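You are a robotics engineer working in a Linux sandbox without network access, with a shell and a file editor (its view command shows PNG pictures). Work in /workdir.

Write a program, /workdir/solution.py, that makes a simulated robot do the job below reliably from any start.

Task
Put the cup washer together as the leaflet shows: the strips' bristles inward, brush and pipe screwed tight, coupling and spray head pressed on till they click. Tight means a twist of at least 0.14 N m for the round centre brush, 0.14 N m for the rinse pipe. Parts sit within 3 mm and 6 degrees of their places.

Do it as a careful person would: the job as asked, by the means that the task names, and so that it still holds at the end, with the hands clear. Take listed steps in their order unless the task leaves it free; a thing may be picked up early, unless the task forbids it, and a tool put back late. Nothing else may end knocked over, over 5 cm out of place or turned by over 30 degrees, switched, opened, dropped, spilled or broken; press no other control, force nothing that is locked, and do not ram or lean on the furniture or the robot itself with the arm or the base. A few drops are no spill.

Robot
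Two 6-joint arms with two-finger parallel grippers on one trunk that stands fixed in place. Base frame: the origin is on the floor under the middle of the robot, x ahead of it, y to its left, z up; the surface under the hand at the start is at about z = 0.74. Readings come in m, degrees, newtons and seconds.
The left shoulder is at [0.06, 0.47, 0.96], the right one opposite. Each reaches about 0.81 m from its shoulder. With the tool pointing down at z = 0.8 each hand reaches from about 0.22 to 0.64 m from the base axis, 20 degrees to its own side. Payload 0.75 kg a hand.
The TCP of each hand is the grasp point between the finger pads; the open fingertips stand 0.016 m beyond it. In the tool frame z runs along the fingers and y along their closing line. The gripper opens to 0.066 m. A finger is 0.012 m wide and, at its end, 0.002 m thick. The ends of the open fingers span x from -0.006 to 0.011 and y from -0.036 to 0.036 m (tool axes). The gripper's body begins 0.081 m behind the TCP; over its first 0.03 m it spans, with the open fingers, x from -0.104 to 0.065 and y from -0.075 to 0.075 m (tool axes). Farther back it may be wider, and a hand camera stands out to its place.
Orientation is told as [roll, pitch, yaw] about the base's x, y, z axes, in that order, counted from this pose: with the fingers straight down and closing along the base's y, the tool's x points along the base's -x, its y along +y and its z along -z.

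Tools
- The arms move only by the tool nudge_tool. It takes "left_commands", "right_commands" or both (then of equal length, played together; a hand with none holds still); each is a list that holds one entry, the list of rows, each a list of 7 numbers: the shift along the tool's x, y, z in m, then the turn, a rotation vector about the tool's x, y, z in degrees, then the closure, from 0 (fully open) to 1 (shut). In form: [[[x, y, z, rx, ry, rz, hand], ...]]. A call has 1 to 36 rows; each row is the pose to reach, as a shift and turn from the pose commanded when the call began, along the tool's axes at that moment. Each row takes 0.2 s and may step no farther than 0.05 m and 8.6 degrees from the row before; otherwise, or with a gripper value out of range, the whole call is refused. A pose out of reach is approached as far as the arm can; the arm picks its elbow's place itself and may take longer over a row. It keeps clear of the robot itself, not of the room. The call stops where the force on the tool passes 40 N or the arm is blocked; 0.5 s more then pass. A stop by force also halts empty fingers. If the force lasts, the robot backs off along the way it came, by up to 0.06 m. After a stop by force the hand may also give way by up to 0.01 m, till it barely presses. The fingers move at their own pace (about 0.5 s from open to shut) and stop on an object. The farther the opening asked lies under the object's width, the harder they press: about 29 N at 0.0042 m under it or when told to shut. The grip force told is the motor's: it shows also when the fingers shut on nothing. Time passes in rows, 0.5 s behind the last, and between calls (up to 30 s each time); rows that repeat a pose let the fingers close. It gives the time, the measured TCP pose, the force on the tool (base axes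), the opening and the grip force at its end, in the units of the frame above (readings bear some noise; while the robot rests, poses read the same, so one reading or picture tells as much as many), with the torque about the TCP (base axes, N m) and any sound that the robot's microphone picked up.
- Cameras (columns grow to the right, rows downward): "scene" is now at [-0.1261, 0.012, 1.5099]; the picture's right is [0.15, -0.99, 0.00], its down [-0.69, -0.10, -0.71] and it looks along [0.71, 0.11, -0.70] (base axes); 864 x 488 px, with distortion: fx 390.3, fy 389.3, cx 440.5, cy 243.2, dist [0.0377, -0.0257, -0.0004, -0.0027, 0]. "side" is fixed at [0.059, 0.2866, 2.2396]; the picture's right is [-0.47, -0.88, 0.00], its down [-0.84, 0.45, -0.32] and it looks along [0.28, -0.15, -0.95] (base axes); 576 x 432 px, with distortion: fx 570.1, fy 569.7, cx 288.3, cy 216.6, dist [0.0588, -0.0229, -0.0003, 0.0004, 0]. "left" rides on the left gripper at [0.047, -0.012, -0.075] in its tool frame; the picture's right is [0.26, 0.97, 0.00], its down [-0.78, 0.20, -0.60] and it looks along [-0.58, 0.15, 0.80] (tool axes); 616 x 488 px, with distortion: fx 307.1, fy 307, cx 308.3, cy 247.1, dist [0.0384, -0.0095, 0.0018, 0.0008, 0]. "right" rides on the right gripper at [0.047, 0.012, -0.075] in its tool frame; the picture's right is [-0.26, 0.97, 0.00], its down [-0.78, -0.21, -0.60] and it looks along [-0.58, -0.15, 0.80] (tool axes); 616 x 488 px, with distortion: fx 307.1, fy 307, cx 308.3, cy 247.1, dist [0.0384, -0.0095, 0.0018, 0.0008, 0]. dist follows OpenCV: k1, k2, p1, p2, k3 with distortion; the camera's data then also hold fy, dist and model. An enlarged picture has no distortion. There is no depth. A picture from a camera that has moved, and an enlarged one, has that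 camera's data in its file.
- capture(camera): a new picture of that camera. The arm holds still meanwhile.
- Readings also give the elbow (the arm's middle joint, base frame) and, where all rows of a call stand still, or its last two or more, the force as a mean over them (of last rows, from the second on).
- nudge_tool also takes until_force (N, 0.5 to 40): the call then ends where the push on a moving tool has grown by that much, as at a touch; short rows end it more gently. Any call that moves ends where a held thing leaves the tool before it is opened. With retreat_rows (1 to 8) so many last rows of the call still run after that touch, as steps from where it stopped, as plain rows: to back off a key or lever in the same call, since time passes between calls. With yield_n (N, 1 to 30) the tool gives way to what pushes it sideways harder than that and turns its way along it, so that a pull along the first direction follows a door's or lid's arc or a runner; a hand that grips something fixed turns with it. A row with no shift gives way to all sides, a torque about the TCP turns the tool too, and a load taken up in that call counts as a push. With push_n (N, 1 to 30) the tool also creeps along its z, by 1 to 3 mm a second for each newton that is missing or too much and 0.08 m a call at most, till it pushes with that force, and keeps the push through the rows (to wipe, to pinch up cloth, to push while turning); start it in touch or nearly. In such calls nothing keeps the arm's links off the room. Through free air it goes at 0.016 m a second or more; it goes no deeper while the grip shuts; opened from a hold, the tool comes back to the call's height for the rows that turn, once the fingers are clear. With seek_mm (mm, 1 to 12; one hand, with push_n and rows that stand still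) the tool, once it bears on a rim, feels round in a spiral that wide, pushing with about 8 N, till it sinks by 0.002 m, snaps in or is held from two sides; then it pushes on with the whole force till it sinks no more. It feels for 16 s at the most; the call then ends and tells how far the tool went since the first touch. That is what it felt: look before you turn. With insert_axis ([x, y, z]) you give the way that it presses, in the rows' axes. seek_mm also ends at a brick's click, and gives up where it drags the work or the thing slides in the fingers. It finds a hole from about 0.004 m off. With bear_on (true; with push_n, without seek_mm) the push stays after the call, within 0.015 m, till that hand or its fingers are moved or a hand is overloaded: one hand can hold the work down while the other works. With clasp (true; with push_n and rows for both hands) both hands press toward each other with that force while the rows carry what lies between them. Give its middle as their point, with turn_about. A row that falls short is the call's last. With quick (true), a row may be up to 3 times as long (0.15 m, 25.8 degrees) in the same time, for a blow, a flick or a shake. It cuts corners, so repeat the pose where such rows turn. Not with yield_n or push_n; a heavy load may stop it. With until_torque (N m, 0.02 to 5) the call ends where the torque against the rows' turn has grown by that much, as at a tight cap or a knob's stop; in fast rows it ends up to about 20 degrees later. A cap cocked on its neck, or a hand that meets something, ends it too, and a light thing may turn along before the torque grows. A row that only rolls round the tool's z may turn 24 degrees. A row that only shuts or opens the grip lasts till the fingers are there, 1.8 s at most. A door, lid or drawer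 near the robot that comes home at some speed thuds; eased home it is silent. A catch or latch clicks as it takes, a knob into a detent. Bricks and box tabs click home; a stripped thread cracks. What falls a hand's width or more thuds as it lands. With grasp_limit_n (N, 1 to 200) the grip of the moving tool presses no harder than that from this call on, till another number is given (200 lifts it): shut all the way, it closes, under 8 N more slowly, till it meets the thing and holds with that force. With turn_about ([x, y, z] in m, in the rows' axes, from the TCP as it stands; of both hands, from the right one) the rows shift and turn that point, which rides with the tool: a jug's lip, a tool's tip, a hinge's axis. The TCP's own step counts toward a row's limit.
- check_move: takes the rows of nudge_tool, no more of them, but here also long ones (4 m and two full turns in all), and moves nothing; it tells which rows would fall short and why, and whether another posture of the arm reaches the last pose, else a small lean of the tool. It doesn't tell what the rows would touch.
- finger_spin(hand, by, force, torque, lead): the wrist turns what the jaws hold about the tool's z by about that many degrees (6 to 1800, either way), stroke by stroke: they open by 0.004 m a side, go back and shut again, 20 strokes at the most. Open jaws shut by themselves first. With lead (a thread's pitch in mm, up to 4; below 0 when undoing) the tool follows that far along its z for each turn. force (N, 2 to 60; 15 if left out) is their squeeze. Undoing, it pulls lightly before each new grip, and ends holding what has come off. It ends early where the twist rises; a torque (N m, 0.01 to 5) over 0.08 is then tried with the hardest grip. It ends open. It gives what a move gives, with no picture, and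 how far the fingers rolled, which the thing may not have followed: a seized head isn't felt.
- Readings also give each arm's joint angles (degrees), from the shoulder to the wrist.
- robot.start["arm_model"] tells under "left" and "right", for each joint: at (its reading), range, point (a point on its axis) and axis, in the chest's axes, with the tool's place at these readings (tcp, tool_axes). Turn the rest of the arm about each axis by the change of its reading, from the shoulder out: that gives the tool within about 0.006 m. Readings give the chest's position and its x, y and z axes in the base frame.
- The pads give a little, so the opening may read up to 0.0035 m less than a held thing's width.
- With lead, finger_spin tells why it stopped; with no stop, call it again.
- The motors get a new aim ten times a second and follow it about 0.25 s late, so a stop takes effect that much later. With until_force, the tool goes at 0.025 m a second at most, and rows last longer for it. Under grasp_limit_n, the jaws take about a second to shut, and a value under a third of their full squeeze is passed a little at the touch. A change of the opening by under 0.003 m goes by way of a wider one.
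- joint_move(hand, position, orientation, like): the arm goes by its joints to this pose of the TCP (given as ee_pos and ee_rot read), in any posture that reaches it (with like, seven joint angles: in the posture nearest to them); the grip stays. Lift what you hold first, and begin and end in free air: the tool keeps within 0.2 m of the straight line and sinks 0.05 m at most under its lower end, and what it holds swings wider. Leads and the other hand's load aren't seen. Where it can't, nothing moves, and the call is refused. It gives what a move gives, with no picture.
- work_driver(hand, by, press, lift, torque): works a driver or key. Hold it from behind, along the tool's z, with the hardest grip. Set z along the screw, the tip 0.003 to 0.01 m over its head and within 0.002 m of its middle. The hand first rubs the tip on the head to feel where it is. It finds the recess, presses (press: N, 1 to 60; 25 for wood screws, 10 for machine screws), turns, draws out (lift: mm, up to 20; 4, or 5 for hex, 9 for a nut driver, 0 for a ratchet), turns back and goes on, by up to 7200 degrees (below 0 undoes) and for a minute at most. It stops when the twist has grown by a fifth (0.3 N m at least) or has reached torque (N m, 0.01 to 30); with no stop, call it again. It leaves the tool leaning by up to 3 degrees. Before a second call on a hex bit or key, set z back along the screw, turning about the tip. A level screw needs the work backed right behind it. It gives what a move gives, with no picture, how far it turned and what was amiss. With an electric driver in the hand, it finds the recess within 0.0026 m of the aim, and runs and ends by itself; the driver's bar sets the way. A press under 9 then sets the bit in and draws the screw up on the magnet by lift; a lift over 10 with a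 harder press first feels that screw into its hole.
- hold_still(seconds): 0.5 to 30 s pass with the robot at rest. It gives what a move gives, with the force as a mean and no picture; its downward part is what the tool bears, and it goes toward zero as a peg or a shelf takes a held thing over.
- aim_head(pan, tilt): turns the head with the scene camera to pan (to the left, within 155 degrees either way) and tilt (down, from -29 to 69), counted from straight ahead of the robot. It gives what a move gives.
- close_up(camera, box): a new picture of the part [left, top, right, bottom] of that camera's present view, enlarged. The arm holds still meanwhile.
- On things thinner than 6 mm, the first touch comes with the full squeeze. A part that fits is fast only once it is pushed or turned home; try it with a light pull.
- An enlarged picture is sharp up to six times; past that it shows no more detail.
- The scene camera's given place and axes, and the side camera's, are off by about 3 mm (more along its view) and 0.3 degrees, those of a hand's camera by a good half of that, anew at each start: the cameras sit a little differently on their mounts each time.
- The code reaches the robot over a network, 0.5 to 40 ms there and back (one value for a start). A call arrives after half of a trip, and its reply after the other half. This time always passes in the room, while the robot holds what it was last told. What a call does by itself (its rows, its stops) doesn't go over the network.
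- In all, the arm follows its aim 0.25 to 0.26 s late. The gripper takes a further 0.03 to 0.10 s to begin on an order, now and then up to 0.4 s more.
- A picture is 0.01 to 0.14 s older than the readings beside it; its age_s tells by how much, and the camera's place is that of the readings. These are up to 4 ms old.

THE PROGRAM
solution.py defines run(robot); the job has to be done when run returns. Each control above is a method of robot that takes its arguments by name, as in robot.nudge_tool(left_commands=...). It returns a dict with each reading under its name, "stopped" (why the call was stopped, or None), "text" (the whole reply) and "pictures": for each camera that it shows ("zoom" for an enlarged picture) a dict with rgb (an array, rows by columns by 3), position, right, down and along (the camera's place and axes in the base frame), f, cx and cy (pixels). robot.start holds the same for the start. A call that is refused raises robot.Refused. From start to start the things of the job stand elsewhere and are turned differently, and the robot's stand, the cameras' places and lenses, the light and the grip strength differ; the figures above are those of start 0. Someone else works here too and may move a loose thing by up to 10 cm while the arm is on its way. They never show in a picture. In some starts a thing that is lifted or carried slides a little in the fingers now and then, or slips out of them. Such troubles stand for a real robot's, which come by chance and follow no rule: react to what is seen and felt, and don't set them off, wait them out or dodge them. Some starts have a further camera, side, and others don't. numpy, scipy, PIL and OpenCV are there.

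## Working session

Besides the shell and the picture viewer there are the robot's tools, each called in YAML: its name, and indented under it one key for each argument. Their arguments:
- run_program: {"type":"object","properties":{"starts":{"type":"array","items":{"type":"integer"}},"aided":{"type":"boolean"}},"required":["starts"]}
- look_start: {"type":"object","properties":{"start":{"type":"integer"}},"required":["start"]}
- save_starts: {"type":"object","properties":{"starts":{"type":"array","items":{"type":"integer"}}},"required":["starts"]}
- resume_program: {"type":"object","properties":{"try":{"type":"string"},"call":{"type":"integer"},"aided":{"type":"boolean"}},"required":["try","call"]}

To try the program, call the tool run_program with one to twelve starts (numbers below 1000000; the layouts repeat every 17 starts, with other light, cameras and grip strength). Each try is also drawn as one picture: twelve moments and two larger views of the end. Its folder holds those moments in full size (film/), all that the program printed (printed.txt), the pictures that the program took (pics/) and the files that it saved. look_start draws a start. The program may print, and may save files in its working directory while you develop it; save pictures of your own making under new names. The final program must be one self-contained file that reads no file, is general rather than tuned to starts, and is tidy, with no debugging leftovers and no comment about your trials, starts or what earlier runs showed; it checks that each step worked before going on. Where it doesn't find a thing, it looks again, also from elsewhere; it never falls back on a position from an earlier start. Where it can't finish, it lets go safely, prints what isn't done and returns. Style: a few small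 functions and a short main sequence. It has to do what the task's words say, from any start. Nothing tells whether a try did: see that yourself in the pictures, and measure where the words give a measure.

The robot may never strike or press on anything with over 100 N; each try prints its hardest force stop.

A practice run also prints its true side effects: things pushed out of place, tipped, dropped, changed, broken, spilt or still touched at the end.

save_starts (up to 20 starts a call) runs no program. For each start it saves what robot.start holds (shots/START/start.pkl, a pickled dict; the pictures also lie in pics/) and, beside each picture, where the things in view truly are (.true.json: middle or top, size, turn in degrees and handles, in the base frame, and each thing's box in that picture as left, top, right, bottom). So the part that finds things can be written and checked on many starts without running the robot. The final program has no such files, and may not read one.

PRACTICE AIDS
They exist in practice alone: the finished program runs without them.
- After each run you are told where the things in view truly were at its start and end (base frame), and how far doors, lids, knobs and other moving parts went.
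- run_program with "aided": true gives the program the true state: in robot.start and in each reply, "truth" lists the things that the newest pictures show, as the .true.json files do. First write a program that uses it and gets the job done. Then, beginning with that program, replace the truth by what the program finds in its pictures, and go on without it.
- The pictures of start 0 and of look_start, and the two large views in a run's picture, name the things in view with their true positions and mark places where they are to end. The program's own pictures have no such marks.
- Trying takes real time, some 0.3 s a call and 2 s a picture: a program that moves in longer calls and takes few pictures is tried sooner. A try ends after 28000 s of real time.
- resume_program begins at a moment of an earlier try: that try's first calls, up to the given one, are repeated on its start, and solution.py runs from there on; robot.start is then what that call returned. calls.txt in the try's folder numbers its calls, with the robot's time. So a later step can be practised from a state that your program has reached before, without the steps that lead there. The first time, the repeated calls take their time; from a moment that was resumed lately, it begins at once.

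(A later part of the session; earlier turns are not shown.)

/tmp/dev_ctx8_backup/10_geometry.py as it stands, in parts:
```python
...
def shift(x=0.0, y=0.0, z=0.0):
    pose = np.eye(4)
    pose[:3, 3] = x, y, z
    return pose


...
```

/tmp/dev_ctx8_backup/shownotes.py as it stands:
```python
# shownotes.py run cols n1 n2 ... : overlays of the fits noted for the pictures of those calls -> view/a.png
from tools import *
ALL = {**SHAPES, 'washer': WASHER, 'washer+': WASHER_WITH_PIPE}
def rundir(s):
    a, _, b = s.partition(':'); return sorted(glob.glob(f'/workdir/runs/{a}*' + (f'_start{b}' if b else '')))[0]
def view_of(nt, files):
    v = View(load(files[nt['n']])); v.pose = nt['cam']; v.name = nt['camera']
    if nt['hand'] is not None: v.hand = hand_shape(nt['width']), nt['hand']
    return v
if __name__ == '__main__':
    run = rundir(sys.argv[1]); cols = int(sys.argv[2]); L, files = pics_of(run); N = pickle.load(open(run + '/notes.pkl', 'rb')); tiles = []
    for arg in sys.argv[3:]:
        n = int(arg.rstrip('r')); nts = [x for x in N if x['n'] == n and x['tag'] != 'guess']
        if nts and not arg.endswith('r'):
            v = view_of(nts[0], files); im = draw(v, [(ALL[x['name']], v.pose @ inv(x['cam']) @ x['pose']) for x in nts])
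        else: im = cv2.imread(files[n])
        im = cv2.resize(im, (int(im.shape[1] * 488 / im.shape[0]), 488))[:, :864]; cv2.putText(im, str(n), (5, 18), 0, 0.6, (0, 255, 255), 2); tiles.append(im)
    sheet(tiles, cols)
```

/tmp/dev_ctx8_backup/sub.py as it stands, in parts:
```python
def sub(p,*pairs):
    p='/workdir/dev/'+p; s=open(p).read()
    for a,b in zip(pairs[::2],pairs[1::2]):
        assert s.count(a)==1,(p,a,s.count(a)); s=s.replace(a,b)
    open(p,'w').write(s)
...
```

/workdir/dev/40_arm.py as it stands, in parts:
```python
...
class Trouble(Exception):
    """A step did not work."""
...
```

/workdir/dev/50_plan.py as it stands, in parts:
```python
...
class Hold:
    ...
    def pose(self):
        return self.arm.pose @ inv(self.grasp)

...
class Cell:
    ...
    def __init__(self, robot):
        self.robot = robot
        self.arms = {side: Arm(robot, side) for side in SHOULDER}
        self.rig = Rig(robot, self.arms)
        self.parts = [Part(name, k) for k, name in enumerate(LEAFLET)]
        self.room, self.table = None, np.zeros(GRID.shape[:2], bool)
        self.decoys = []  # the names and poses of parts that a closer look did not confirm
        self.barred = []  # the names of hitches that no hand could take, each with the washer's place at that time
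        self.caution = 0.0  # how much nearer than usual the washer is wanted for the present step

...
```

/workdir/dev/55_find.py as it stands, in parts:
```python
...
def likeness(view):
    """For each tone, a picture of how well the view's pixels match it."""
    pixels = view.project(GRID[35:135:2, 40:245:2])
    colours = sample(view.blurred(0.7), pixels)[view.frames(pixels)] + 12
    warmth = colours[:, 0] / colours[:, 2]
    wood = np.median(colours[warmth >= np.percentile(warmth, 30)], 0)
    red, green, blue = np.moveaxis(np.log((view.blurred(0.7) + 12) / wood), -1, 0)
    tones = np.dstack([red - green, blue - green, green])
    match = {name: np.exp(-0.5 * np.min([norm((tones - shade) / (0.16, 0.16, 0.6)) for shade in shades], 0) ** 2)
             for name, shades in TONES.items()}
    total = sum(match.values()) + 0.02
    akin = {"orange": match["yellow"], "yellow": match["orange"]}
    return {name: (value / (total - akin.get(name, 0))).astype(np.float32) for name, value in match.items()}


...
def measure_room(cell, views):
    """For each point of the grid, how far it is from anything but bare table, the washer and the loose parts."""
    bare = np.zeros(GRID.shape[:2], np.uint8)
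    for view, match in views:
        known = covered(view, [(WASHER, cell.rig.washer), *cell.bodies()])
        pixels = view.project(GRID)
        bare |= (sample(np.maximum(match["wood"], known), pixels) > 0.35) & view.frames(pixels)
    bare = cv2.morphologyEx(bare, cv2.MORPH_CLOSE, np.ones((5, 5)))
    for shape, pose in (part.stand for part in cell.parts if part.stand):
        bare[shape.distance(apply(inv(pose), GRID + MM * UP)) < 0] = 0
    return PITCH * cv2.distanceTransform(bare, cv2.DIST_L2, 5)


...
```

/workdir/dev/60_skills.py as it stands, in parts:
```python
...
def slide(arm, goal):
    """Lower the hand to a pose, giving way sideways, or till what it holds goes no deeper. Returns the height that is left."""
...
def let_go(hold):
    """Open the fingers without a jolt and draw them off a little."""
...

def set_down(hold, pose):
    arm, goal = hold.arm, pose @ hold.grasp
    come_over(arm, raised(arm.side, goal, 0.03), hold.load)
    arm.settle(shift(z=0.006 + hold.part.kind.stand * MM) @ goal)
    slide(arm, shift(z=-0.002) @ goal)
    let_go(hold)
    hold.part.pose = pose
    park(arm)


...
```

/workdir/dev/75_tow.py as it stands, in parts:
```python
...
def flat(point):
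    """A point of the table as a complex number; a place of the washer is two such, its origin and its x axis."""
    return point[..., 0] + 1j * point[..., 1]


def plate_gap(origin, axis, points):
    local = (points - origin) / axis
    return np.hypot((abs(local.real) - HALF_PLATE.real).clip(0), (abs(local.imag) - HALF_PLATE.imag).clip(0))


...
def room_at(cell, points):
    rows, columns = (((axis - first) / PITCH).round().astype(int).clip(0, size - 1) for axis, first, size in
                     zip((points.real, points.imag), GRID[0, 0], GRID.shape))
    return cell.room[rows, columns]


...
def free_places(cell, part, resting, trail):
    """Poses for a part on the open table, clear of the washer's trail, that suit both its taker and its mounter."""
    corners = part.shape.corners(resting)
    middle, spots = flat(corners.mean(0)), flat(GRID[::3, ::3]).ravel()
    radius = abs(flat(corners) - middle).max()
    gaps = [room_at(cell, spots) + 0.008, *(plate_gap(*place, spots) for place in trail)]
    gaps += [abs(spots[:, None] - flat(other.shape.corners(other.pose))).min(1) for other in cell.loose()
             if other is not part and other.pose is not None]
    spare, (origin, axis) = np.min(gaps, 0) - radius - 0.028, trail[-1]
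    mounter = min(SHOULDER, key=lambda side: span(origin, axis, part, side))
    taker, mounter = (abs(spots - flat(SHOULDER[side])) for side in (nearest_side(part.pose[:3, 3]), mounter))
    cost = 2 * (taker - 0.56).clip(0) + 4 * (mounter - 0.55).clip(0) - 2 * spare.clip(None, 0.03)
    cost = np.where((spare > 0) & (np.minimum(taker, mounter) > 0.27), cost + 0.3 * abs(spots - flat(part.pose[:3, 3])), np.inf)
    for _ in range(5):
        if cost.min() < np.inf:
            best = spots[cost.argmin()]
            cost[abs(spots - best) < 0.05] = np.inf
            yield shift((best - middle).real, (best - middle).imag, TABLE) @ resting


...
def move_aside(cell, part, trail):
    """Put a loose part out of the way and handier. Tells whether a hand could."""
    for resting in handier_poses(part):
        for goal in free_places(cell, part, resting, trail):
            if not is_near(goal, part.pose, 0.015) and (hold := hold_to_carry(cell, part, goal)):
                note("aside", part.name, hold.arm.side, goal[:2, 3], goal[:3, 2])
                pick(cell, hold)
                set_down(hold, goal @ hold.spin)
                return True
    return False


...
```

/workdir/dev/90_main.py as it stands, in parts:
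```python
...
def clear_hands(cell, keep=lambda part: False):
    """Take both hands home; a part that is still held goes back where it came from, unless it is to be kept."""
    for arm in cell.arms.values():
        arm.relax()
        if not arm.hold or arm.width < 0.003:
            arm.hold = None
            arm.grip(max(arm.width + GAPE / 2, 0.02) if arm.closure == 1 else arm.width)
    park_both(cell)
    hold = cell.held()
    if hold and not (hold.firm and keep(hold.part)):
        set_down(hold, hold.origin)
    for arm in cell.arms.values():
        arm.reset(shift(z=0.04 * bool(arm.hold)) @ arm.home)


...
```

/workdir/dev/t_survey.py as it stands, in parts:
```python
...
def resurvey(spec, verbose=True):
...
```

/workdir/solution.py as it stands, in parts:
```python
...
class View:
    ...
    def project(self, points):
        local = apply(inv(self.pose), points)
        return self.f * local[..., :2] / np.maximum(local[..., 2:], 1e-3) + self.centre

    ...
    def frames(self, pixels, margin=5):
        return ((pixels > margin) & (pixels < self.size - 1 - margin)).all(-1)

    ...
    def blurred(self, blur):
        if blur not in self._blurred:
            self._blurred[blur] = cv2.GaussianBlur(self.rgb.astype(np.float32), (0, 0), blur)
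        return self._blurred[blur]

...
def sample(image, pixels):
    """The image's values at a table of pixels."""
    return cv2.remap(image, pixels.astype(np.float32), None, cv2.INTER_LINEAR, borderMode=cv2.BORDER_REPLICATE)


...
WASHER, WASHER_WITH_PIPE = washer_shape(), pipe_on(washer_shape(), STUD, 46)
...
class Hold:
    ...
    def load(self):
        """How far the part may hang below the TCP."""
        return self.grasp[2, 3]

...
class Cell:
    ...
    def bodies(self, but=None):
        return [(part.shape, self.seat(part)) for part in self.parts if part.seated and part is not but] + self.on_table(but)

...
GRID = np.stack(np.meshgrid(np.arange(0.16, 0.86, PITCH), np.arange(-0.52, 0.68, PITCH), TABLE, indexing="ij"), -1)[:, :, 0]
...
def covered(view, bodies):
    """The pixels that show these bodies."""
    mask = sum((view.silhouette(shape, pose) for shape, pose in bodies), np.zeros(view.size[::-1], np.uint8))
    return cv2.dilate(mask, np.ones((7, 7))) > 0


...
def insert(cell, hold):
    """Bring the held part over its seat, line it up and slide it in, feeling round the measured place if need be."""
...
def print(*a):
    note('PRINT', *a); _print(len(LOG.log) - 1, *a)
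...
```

```bash
cd /workdir && export OMP_NUM_THREADS=1 OPENBLAS_NUM_THREADS=1 && python3 dev/t_survey.py 024:180 024:182 024:172 024:183 024:186 024:178 | cut -c1-100
```

```text
024:180 rin ok 1.23(0.93,0.81)/0.64(0.44,0.40)|bru ok 1.07(0.77,0.95)/0.70(0.44,0.51)|str ok 1.08(0.
024:182 rin ok 1.24(0.94,0.84)/0.64(0.35,0.59)|bru ok 1.05(0.75,0.95)/0.72(0.46,0.53)|str ok 1.04(0.
024:172 rin ok 1.23(0.93,0.81)/0.71(0.41,0.66)|bru ok 1.06(0.76,0.94)/0.72(0.47,0.50)|str ok 1.10(0.
024:183 rin ok 1.22(0.92,0.77)/0.71(0.42,0.57)|bru ok 1.06(0.76,0.95)/0.70(0.55,0.30)|str ok 1.10(0.
024:186 rin ok 1.21(0.91,0.81)/0.69(0.39,0.68)|bru ok 1.08(0.78,0.86)/0.72(0.46,0.52)|str ok 1.07(0.
024:178 rin ok 1.24(0.94,0.87)/0.70(0.40,0.61)|bru ok 1.04(0.74,0.94)/0.69(0.42,0.54)|str ok 1.03(0.
```

View /workdir/view/a.png

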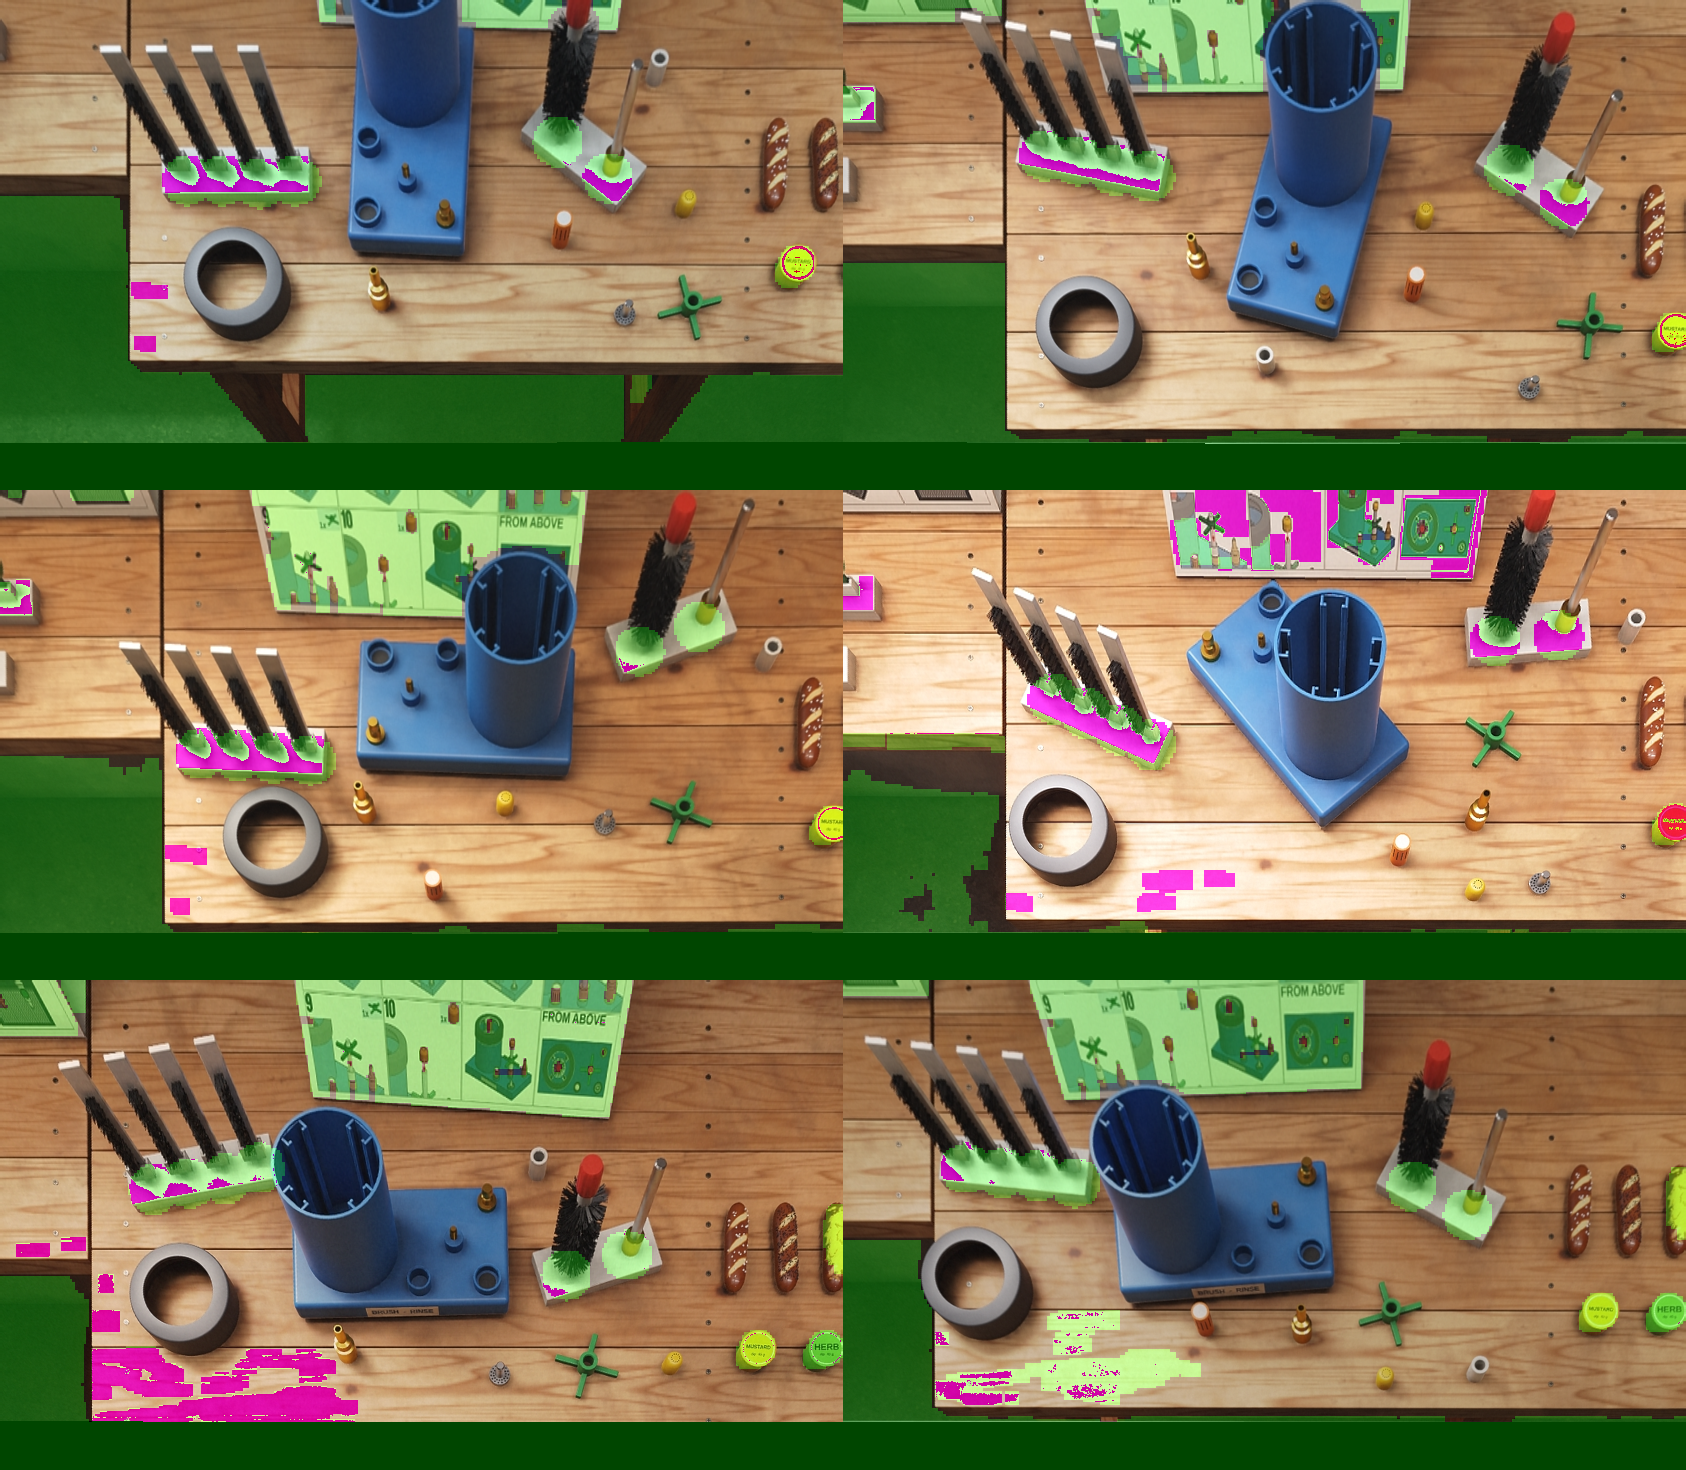

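```bash
cd /workdir && export OMP_NUM_THREADS=1 OPENBLAS_NUM_THREADS=1 && cat > dev/t_room.py <<'E'
from t_survey import *
def tones_of(view):
    pixels = view.project(GRID[35:135:2, 40:245:2])
    colours = sample(view.blurred(0.7), pixels)[view.frames(pixels)] + 12
    warmth = colours[:, 0] / colours[:, 2]
    wood = np.median(colours[warmth >= np.percentile(warmth, 30)], 0)
    red, green, blue = np.moveaxis(np.log((view.blurred(0.7) + 12) / wood), -1, 0)
    return np.dstack([red - green, blue - green, green])
if __name__ == '__main__':
    out = {}
    for spec in sys.argv[1:]:
        cell, views = resurvey(spec, False)
        out[spec] = ([(v.rgb, v.project(GRID), v.frames(v.project(GRID)), tones_of(v).astype(np.float32), m['wood'], covered(v, [(WASHER, cell.rig.washer), *cell.bodies()])) for v, m in views], cell.room)
    pickle.dump(out, open('/tmp/room.pkl', 'wb'))
E
cd dev && python3 t_room.py 024:180 024:182 024:172 024:183 024:186 024:178 024:170 024:176 024:177 024:181 024:184 024:185 && cd .. && python3 - <<'E'
import pickle, numpy as np, cv2, sys
sys.path.insert(0,'.')
from solution import sample
D=pickle.load(open('/tmp/room.pkl','rb')); rows=[]
for spec in list(D)[:4]:
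    views,room=D[spec]; top=np.zeros((*room.shape,3),np.float32)
    for rgb,px,fr,t,w,k in views: top[fr]=sample(t,px)[fr]
    ims=[np.clip(128+top[...,0]*350,0,255),np.clip(128+top[...,1]*350,0,255),np.clip(160+top[...,2]*110,0,255)]
    rows.append(np.hstack([cv2.resize(i[::-1,::-1].astype(np.uint8),None,fx=1.8,fy=1.8,interpolation=cv2.INTER_NEAREST) for i in ims]))
cv2.imwrite('view/a.png',np.vstack(rows))
E
```

```text
(no output)
```

View /workdir/view/a.png

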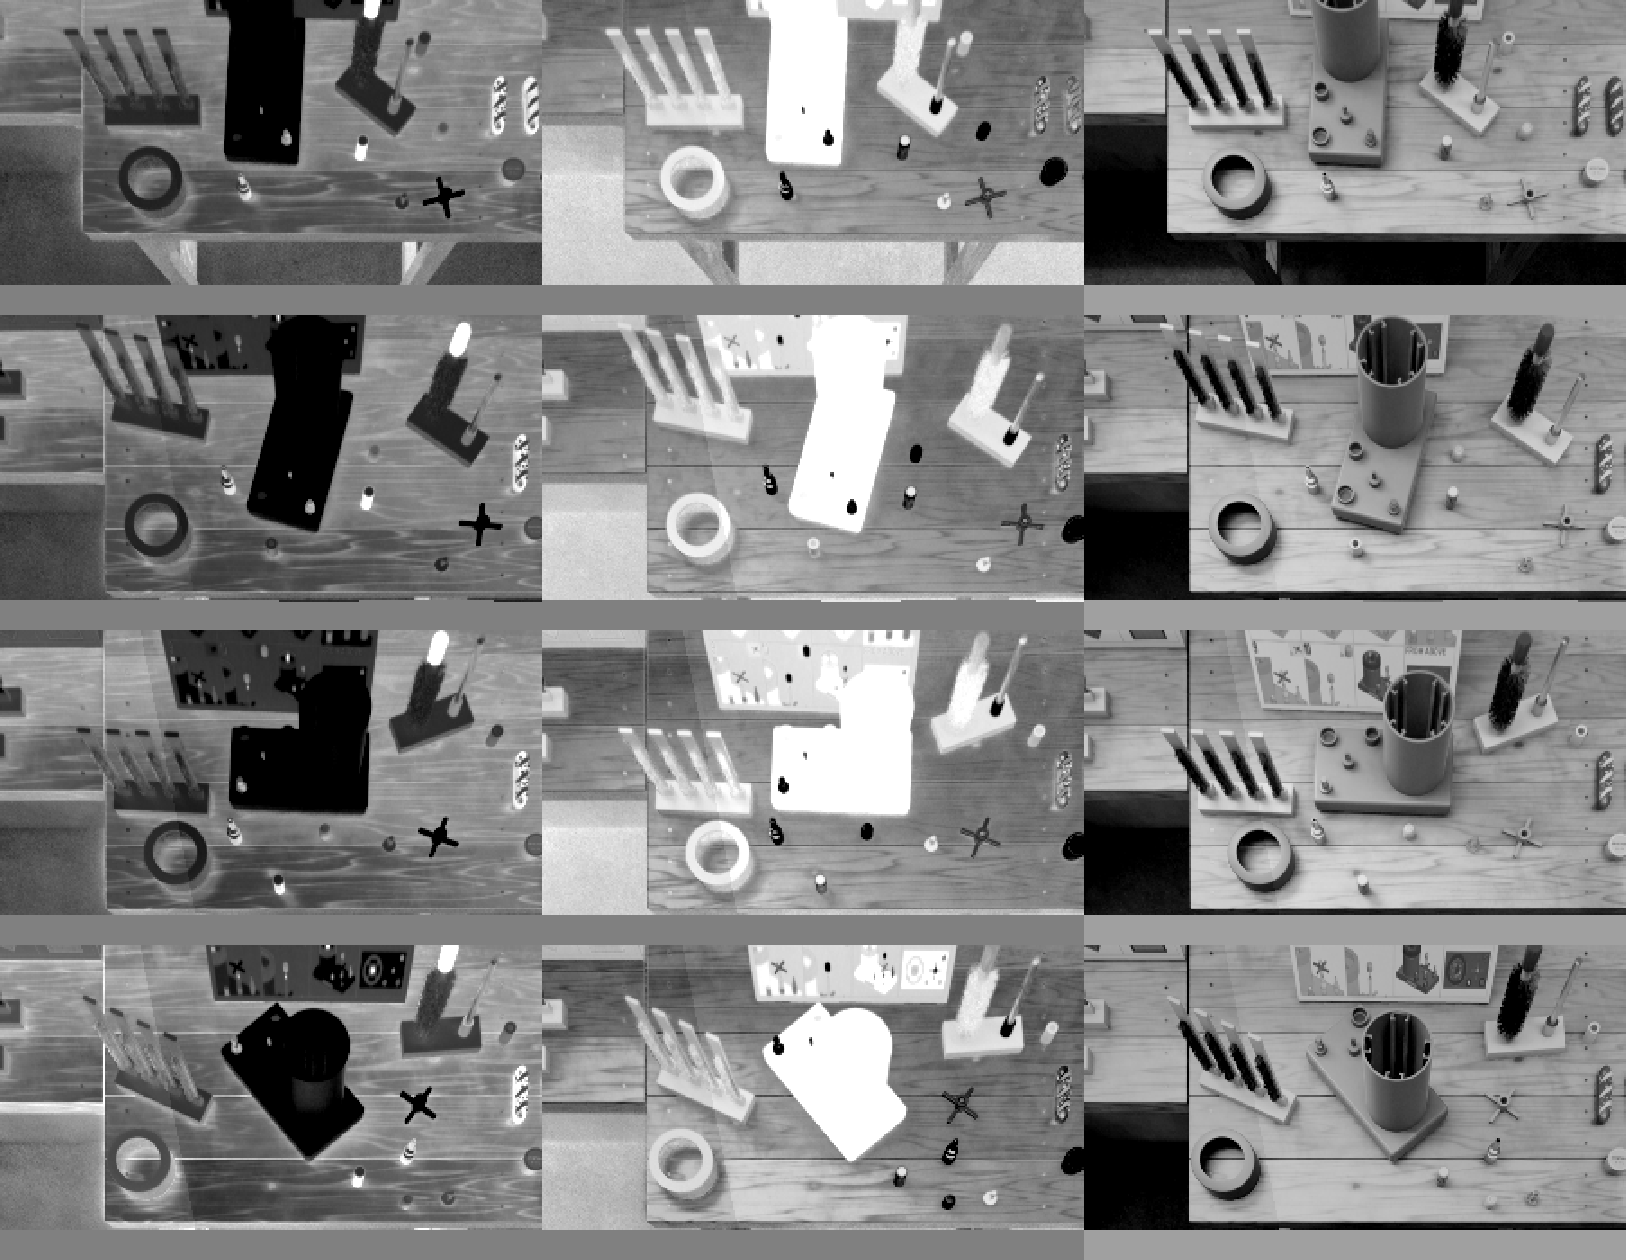

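```bash
cd /workdir && export OMP_NUM_THREADS=1 OPENBLAS_NUM_THREADS=1 && cat > /tmp/r2.py <<'E'
import pickle, numpy as np, cv2, sys
sys.path.insert(0,'.')
from solution import sample
D=pickle.load(open('/tmp/room.pkl','rb')); tiles=[]
for spec in list(D):
    views,room=D[spec]; top=np.zeros((*room.shape,3),np.uint8); bare=np.zeros(room.shape,np.uint8); ruddy=np.zeros(room.shape,np.float32)
    for rgb,px,fr,t,w,k in views:
        top[fr]=sample(rgb,px)[fr]
        bare |= (sample(np.maximum(w,k),px)>0.35)&fr
    new=cv2.blur(bare.astype(np.float32),(5,5))>0.7
    old=room>0
    top[~new&old]=(0,255,255); top[~old]=top[~old]//2+(0,100,0)
    tiles.append(cv2.resize(np.ascontiguousarray(top[::-1,::-1,::-1]),None,fx=1.8,fy=1.8,interpolation=cv2.INTER_NEAREST))
cv2.imwrite('view/a.png',np.vstack([np.hstack(tiles[i:i+3]) for i in range(0,12,3)]))
E
python3 /tmp/r2.py
```

```text
(no output)
```

View /workdir/view/a.png

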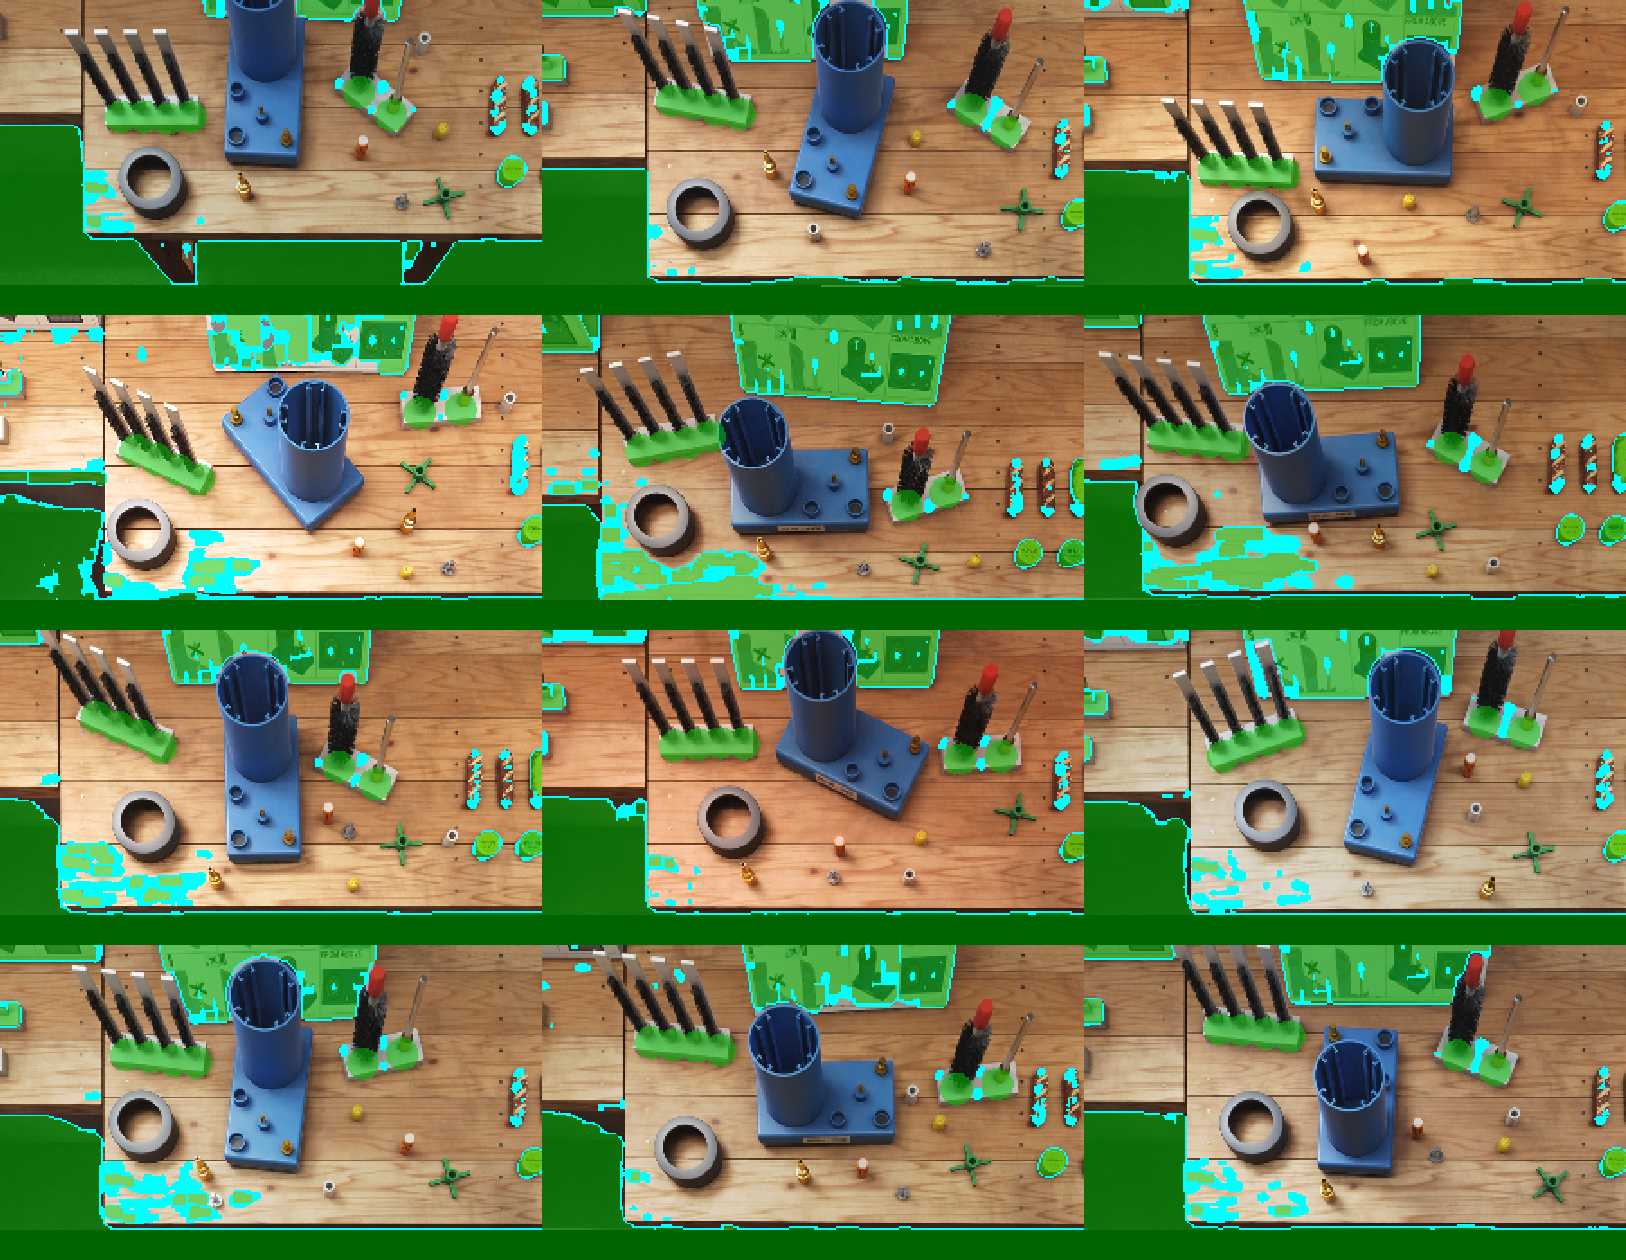

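```bash
cd /workdir && export OMP_NUM_THREADS=1 OPENBLAS_NUM_THREADS=1 && cat > /tmp/r3.py <<'E'
import pickle, numpy as np, cv2, sys
sys.path.insert(0,'.')
from solution import sample, GRID
np.set_printoptions(precision=2, suppress=True, linewidth=200)
D=pickle.load(open('/tmp/room.pkl','rb')); X,Y=GRID[...,0],GRID[...,1]
for spec in list(D):
    views,room=D[spec]; out=[]
    rgb,px,fr,t,w,k=views[0]; T=sample(t,px); W=sample(w,px); K=sample(k.astype(np.float32),px)
    glare=(W<0.35)&fr&(K<0.1)&(X>0.24)&(X<0.35)&(Y>0.1)&(Y<0.42)&(T[...,2]>-0.1)
    leaf=(W<0.6)&fr&(K<0.1)&(X>0.76)&(Y>0.0)&(Y<0.25)&(T[...,2]>-0.1)
    f=lambda m: f'{m.sum():4d} '+(' '.join(str(np.percentile(T[m][:,i],[5,50,95])) for i in range(3)) if m.sum()>5 else '')
    print(spec,'glare',f(glare),'| leaf',f(leaf))
E
python3 /tmp/r3.py
```

```text
024:180 glare    3  | leaf   92 [-0.23 -0.21 -0.18] [0.21 0.23 0.26] [-0.06  0.07  0.15]
024:182 glare   43 [-0.19 -0.17 -0.16] [0.13 0.14 0.19] [0.34 0.4  0.41] | leaf  814 [-0.21 -0.2  -0.19] [0.22 0.22 0.24] [-0.03  0.12  0.13]
024:172 glare  211 [-0.17 -0.16 -0.15] [0.15 0.17 0.19] [0.38 0.4  0.42] | leaf 1165 [-0.19 -0.17 -0.16] [0.21 0.22 0.24] [-0.04  0.11  0.15]
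024:183 glare  583 [-0.16 -0.14 -0.13] [0.17 0.18 0.19] [0.21 0.22 0.24] | leaf  857 [-0.13 -0.12 -0.1 ] [0.18 0.21 0.21] [0.01 0.08 0.11]
024:186 glare 1034 [-0.19 -0.18 -0.16] [0.14 0.18 0.2 ] [0.44 0.48 0.51] | leaf 1285 [-0.24 -0.21 -0.2 ] [0.23 0.25 0.27] [0.02 0.24 0.27]
024:178 glare 1167 [-0.18 -0.17 -0.16] [0.14 0.18 0.21] [0.37 0.4  0.44] | leaf 1065 [-0.23 -0.21 -0.2 ] [0.24 0.26 0.28] [-0.    0.18  0.22]
024:170 glare  480 [-0.18 -0.17 -0.16] [0.14 0.15 0.17] [0.41 0.42 0.45] | leaf  623 [-0.2  -0.19 -0.18] [0.19 0.21 0.22] [-0.01  0.18  0.2 ]
024:176 glare  105 [-0.15 -0.15 -0.14] [0.15 0.16 0.17] [0.32 0.33 0.34] | leaf  366 [-0.2  -0.18 -0.17] [0.21 0.22 0.24] [-0.04  0.08  0.1 ]
024:177 glare  344 [-0.14 -0.13 -0.13] [0.16 0.17 0.17] [0.31 0.33 0.34] | leaf  998 [-0.19 -0.17 -0.16] [0.21 0.22 0.23] [-0.01  0.12  0.14]
024:181 glare  812 [-0.15 -0.14 -0.14] [0.16 0.17 0.19] [0.36 0.38 0.41] | leaf  761 [-0.23 -0.2  -0.19] [0.22 0.23 0.26] [0.01 0.19 0.23]
024:184 glare   14 [-0.15 -0.14 -0.14] [0.15 0.15 0.16] [0.39 0.39 0.4 ] | leaf 1038 [-0.19 -0.16 -0.15] [0.16 0.19 0.21] [-0.01  0.12  0.15]
024:185 glare  419 [-0.17 -0.16 -0.16] [0.14 0.14 0.16] [0.39 0.41 0.43] | leaf  967 [-0.22 -0.21 -0.2 ] [0.23 0.24 0.25] [-0.04  0.08  0.11]
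```

```bash
cd /workdir && export OMP_NUM_THREADS=1 OPENBLAS_NUM_THREADS=1 && sed -i 's/bare |= (sample(np.maximum(w,k),px)>0.35)&fr/g=(t[...,1]>0)\&(t[...,2]>t[...,1]+0.02); bare |= (sample(np.maximum(w,k|g),px)>0.45)\&fr/; s/top\[~new&old\]=(0,255,255); top\[~old\]=top\[~old\]\/\/2+(0,100,0)/top[~new]=top[~new]\/\/2+(0,100,0)/' /tmp/r2.py && python3 /tmp/r2.py
```

```text
(no output)
```

View /workdir/view/a.png

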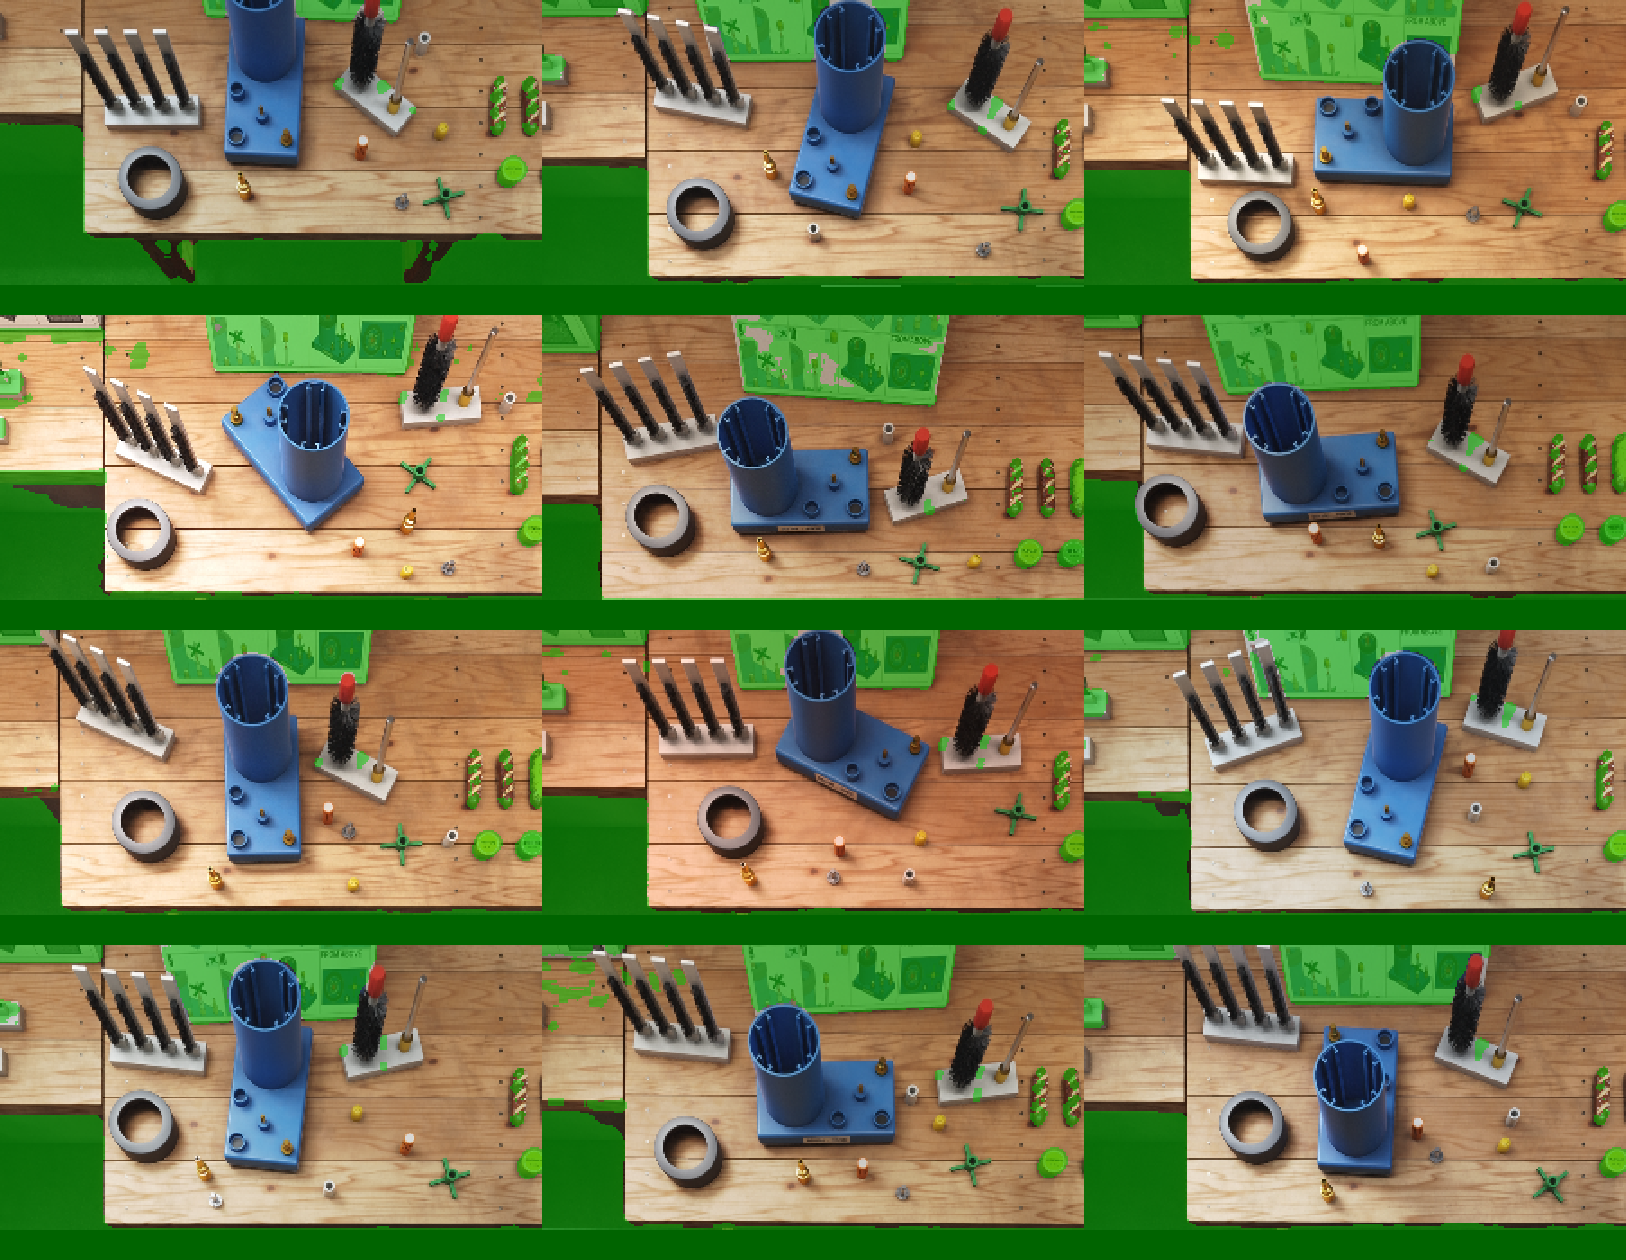

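```bash
cd /workdir && export OMP_NUM_THREADS=1 OPENBLAS_NUM_THREADS=1 && python3 - <<'E'
import sys; sys.path.insert(0,'dev')
from sub import *
sub('55_find.py', '''    return {name: (value / (total - akin.get(name, 0))).astype(np.float32) for name, value in match.items()}''',
'''    match = {name: value / (total - akin.get(name, 0)) for name, value in match.items()}
    match["glare"] = (blue > green) & (green > blue - green + 0.02)
    return {name: value.astype(np.float32) for name, value in match.items()}''',
'''        bare |= (sample(np.maximum(match["wood"], known), pixels) > 0.35) & view.frames(pixels)
    bare = cv2.morphologyEx(bare, cv2.MORPH_CLOSE, np.ones((5, 5)))
''', '''        bare |= (sample(np.max([match["wood"], match["glare"], known], 0), pixels) > 0.42) & view.frames(pixels)
    bare = (cv2.blur(bare.astype(float), (5, 5)) > 0.7).astype(np.uint8)
''', '''    bare = np.zeros(GRID.shape[:2], np.uint8)
    for view, match in views:''', '''    bare = np.zeros(GRID.shape[:2], bool)
    for view, match in views:''')
sub('60_skills.py', '''def set_down(hold, pose):
''', '''def set_down(cell, hold, pose):
    """Put the held part back where it was, or at a new place unless it meets something there."""
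''', '''    slide(arm, shift(z=-0.002) @ goal)
    let_go(hold)''', '''    if slide(arm, shift(z=-0.002) @ goal) > 0.01 and pose is not hold.origin:
        cell.decoys.append((hold.part.name, pose))
        raise Trouble(f"something lies where the {hold.part.name} was to go")
    let_go(hold)''')
sub('75_tow.py', '''set_down(hold, goal @ hold.spin)''', '''set_down(cell, hold, goal @ hold.spin)''',
'''    gaps = [room_at(cell, spots) + 0.008, *(plate_gap(*place, spots) for place in trail)]
''', '''    gaps = [room_at(cell, spots) + 0.012, *(plate_gap(*place, spots) for place in trail)]
    gaps += [abs(spots - flat(pose[:3, 3])) for _, pose in cell.decoys]
''')
sub('90_main.py', '''set_down(hold, hold.origin)''', '''set_down(cell, hold, hold.origin)''')
sub('50_plan.py', '''# the names and poses of parts that a closer look did not confirm''', '''# the names and poses of parts that a closer look or a touch did not confirm''')
E
grep -n "set_down" dev/*.py | grep -v "^dev/[0-9]"
cat > dev/steps.py <<'E'
# steps.py RUN : one line per start: calls/entries/misfit per step, and torques
import sys, glob, re
for d in sorted(glob.glob(f'/workdir/runs/{sys.argv[1]}_start*')):
    try: lines = [l.split() for l in open(d + '/detail.txt')]
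    except FileNotFoundError: continue
    lines = [l for l in lines if len(l) > 2 and l[0].isdigit()]; idx = [i for i, l in enumerate(lines) if l[2] == 'STEP'] + [len(lines) - 1]; out = []
    for a, b in zip(idx, idx[1:]):
        seg = lines[a:b]; ent = sum(l[2] == 'entered' for l in seg); mis = [l[-1] for l in seg if l[2] == 'inspected']; pr = [l[3] for l in seg if l[2] == 'pressed']; sights = sum(l[2] == '=' for l in seg)
        out.append(f"{lines[a][3][:3]} e{ent}s{sights}" + (' m' + ','.join(mis) if mis else '') + (' p' + pr[-1] if pr else '') + (' nut' + ','.join(l[3] for l in seg if l[2] == 'nut') if any(l[2] == 'nut' for l in seg) else '') + (' POP' if any('pop' in l for l in seg) else ''))
    print(d[-3:], '|'.join(out))
E
python3 dev/steps.py 024; grep -h -E "STOPPED|HEARD" runs/024*/detail.txt | cut -d' ' -f3- | cut -c1-70 | sort | uniq -c
```

```text
dev/mock.py:22:    def set_down(hold, pose): hold.part.pose = pose
dev/mock.py:32:    vars(tools).update(note=note, pick=pick, set_down=set_down, take=take, drag=drag, find_washer=find_washer, screw=screw, let_go=no, park=no, park_both=no, insert=no, press_home=lambda h: True, inspect=lambda *a: True)
170 cag e1s2 m0.48|sie e1s2 m0.41|cou e1s2 p8|bru e1s2 m0.26,0.28|str e1s3 m0.41|str e1s4 m0.37|str e1s3 m0.31|str e1s3 m0.35|rin e1s2 m0.6|pip e1s3 m0.15,0.22 nut30|sle e1s2 m0.12|res e1s2 m0.16|hea e1s2 m0.18,0.37,1.26 p13
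172 cag e1s2 m0.45|sie e1s2 m0.39|cou e1s2 p8|bru e1s2 m0.19,0.23|str e1s3 m0.26|str e1s3 m0.36|str e1s3 m0.6|str e1s3 m0.22|rin e1s2 m0.48|pip e1s2 m0.29,0.21 nut30|sle e1s2 m0.18|res e1s2 m0.3|hea e1s2 m0.65,0.25,1.07 p13
176 cag e1s2 m0.39|sie e1s2 m0.29|cou e1s2 p8|bru e1s2 m0.21,0.18|str e1s3 m0.73|str e1s3 m0.33|str e1s4 m0.17|str e1s3 m0.86|rin e1s2 m0.47|pip e1s2 m0.17,0.3 nut30|sle e1s2 m0.19|res e1s2 m0.23|hea e1s2 m0.24,0.28,1.09 p13
177 cag e0s0|cag e0s0|cag e1s2 m0.21|sie e1s2 m0.31|cou e1s2|bru e1s3 m0.25,0.34|str e1s3 m0.64|str e1s3 m0.66|str e1s3 m0.57|str e1s3 m0.2|rin e1s2 m0.35|pip e1s2 m0.21,0.05 nut20|sle e1s2 m0.11|res e1s2 m0.32|hea e0s0|hea e1s2 m0.14,0.34,1.13 p13
178 cag e1s2 m0.31|sie e1s2 m0.34|cou e1s2 p8|bru e0s0|bru e1s2 m0.2,0.31|str e1s3 m0.32|str e1s3 m0.84|str e1s3 m0.38|str e7s6 m0.19|rin e1s2 m0.35|pip e1s2 m0.28,0.26 nut20|sle e1s2 m0.13|res e1s2 m0.3|hea e1s2 m0.25,0.25,1.15 p13
180 cag e1s2 m0.26|sie e1s3 m0.42|cou e1s2 p8|bru e1s2 m0.23,0.36|str e1s3 m0.38|str e1s3 m0.32|str e1s4 m0.47|str e1s3 m0.27|rin e1s2 m0.29|pip e1s2 m0.13,0.23 nut20|sle e1s2 m0.16|res e0s0|res e0s0|res e0s0|res e0s0|res e0s0|res e0s0|res e0s0|res e0s0
181 cag e3s2 m0.28|sie e1s2 m0.41|cou e1s2 p8|bru e1s2 m0.36,0.29|str e1s3 m0.21|str e1s3 m0.17|str e1s3 m0.49|str e1s3 m0.19|rin e1s2 m0.42|pip e1s2 m0.18,0.75 nut30|sle e1s2 m0.22|res e1s2 m0.18|hea e2s2 m0.22,0.33,0.98 p13
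182 cag e1s2 m0.34|sie e1s2 m0.42|cou e1s2 p13|bru e1s2 m0.19,0.26|str e1s3 m0.45|str e1s3 m0.31|str e1s3 m0.83|str e1s3 m0.27|rin e1s2 m0.54|pip e1s2 m0.26,0.32 nut30|sle e1s3 m0.22|res e1s2 m0.16|hea e1s2 m0.49,0.29,1.24 p13
183 cag e1s3 m0.46|sie e1s2 m0.33|cou e1s2 p8|bru e1s2 m0.32,0.3|str e3s4 m0.47|str e1s3 m3.22,0.77|str e5s7 m0.26|str e1s3 m0.43|rin e1s5 m0.66|pip e0s0|pip e1s2 m0.23,0.67 nut30|sle e1s2 m0.31|res e1s2 m0.52|hea e1s2 m0.28,0.31,1.33 p8
184 cag e0s0|cag e1s2 m0.49|sie e1s2 m0.42|cou e1s2 p8|bru e1s2 m0.33,0.34|str e1s3 m0.67|str e1s3 m0.27|str e1s3 m0.19|str e1s3 m0.33|rin e1s2 m0.42|pip e2s2 m0.24,0.46 nut20|sle e1s2 m0.1|res e1s2 m0.33|hea e1s2 m0.26,0.29,1.21 p8
185 cag e1s2 m0.18|sie e1s2 m0.39|cou e1s2 p8|bru e1s2 m0.23,0.56|str e1s3 m0.49|str e1s3 m0.23|str e1s3 m0.28|str e1s3 m0.47|rin e1s2 m0.55|pip e1s2 m0.26,0.41 nut30|sle e1s2 m0.13|res e1s2 m0.34|hea e1s2 m0.25,0.24,1.34 p8
186 cag e1s3 m0.16|sie e1s2 m0.44|cou e1s2 p8|bru e1s2 m0.23,0.36|str e1s3 m4.13,0.34|str e1s3 m0.24|str e1s3 m0.22|str e1s3 m0.29|rin e1s2 m0.43|pip e1s2 m0.33,0.45 nut30|sle e1s2 m0.09|res e1s2 m0.26|hea e1s2 m0.25,0.27,1.13 p8
     23 HEARD heard: snap
      1 HEARD heard: thud
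      2 STOPPED stopped in row 10 (right hand): the held thing left the tool; 
      1 STOPPED stopped in row 7 (right hand): the held thing left the tool; t
```

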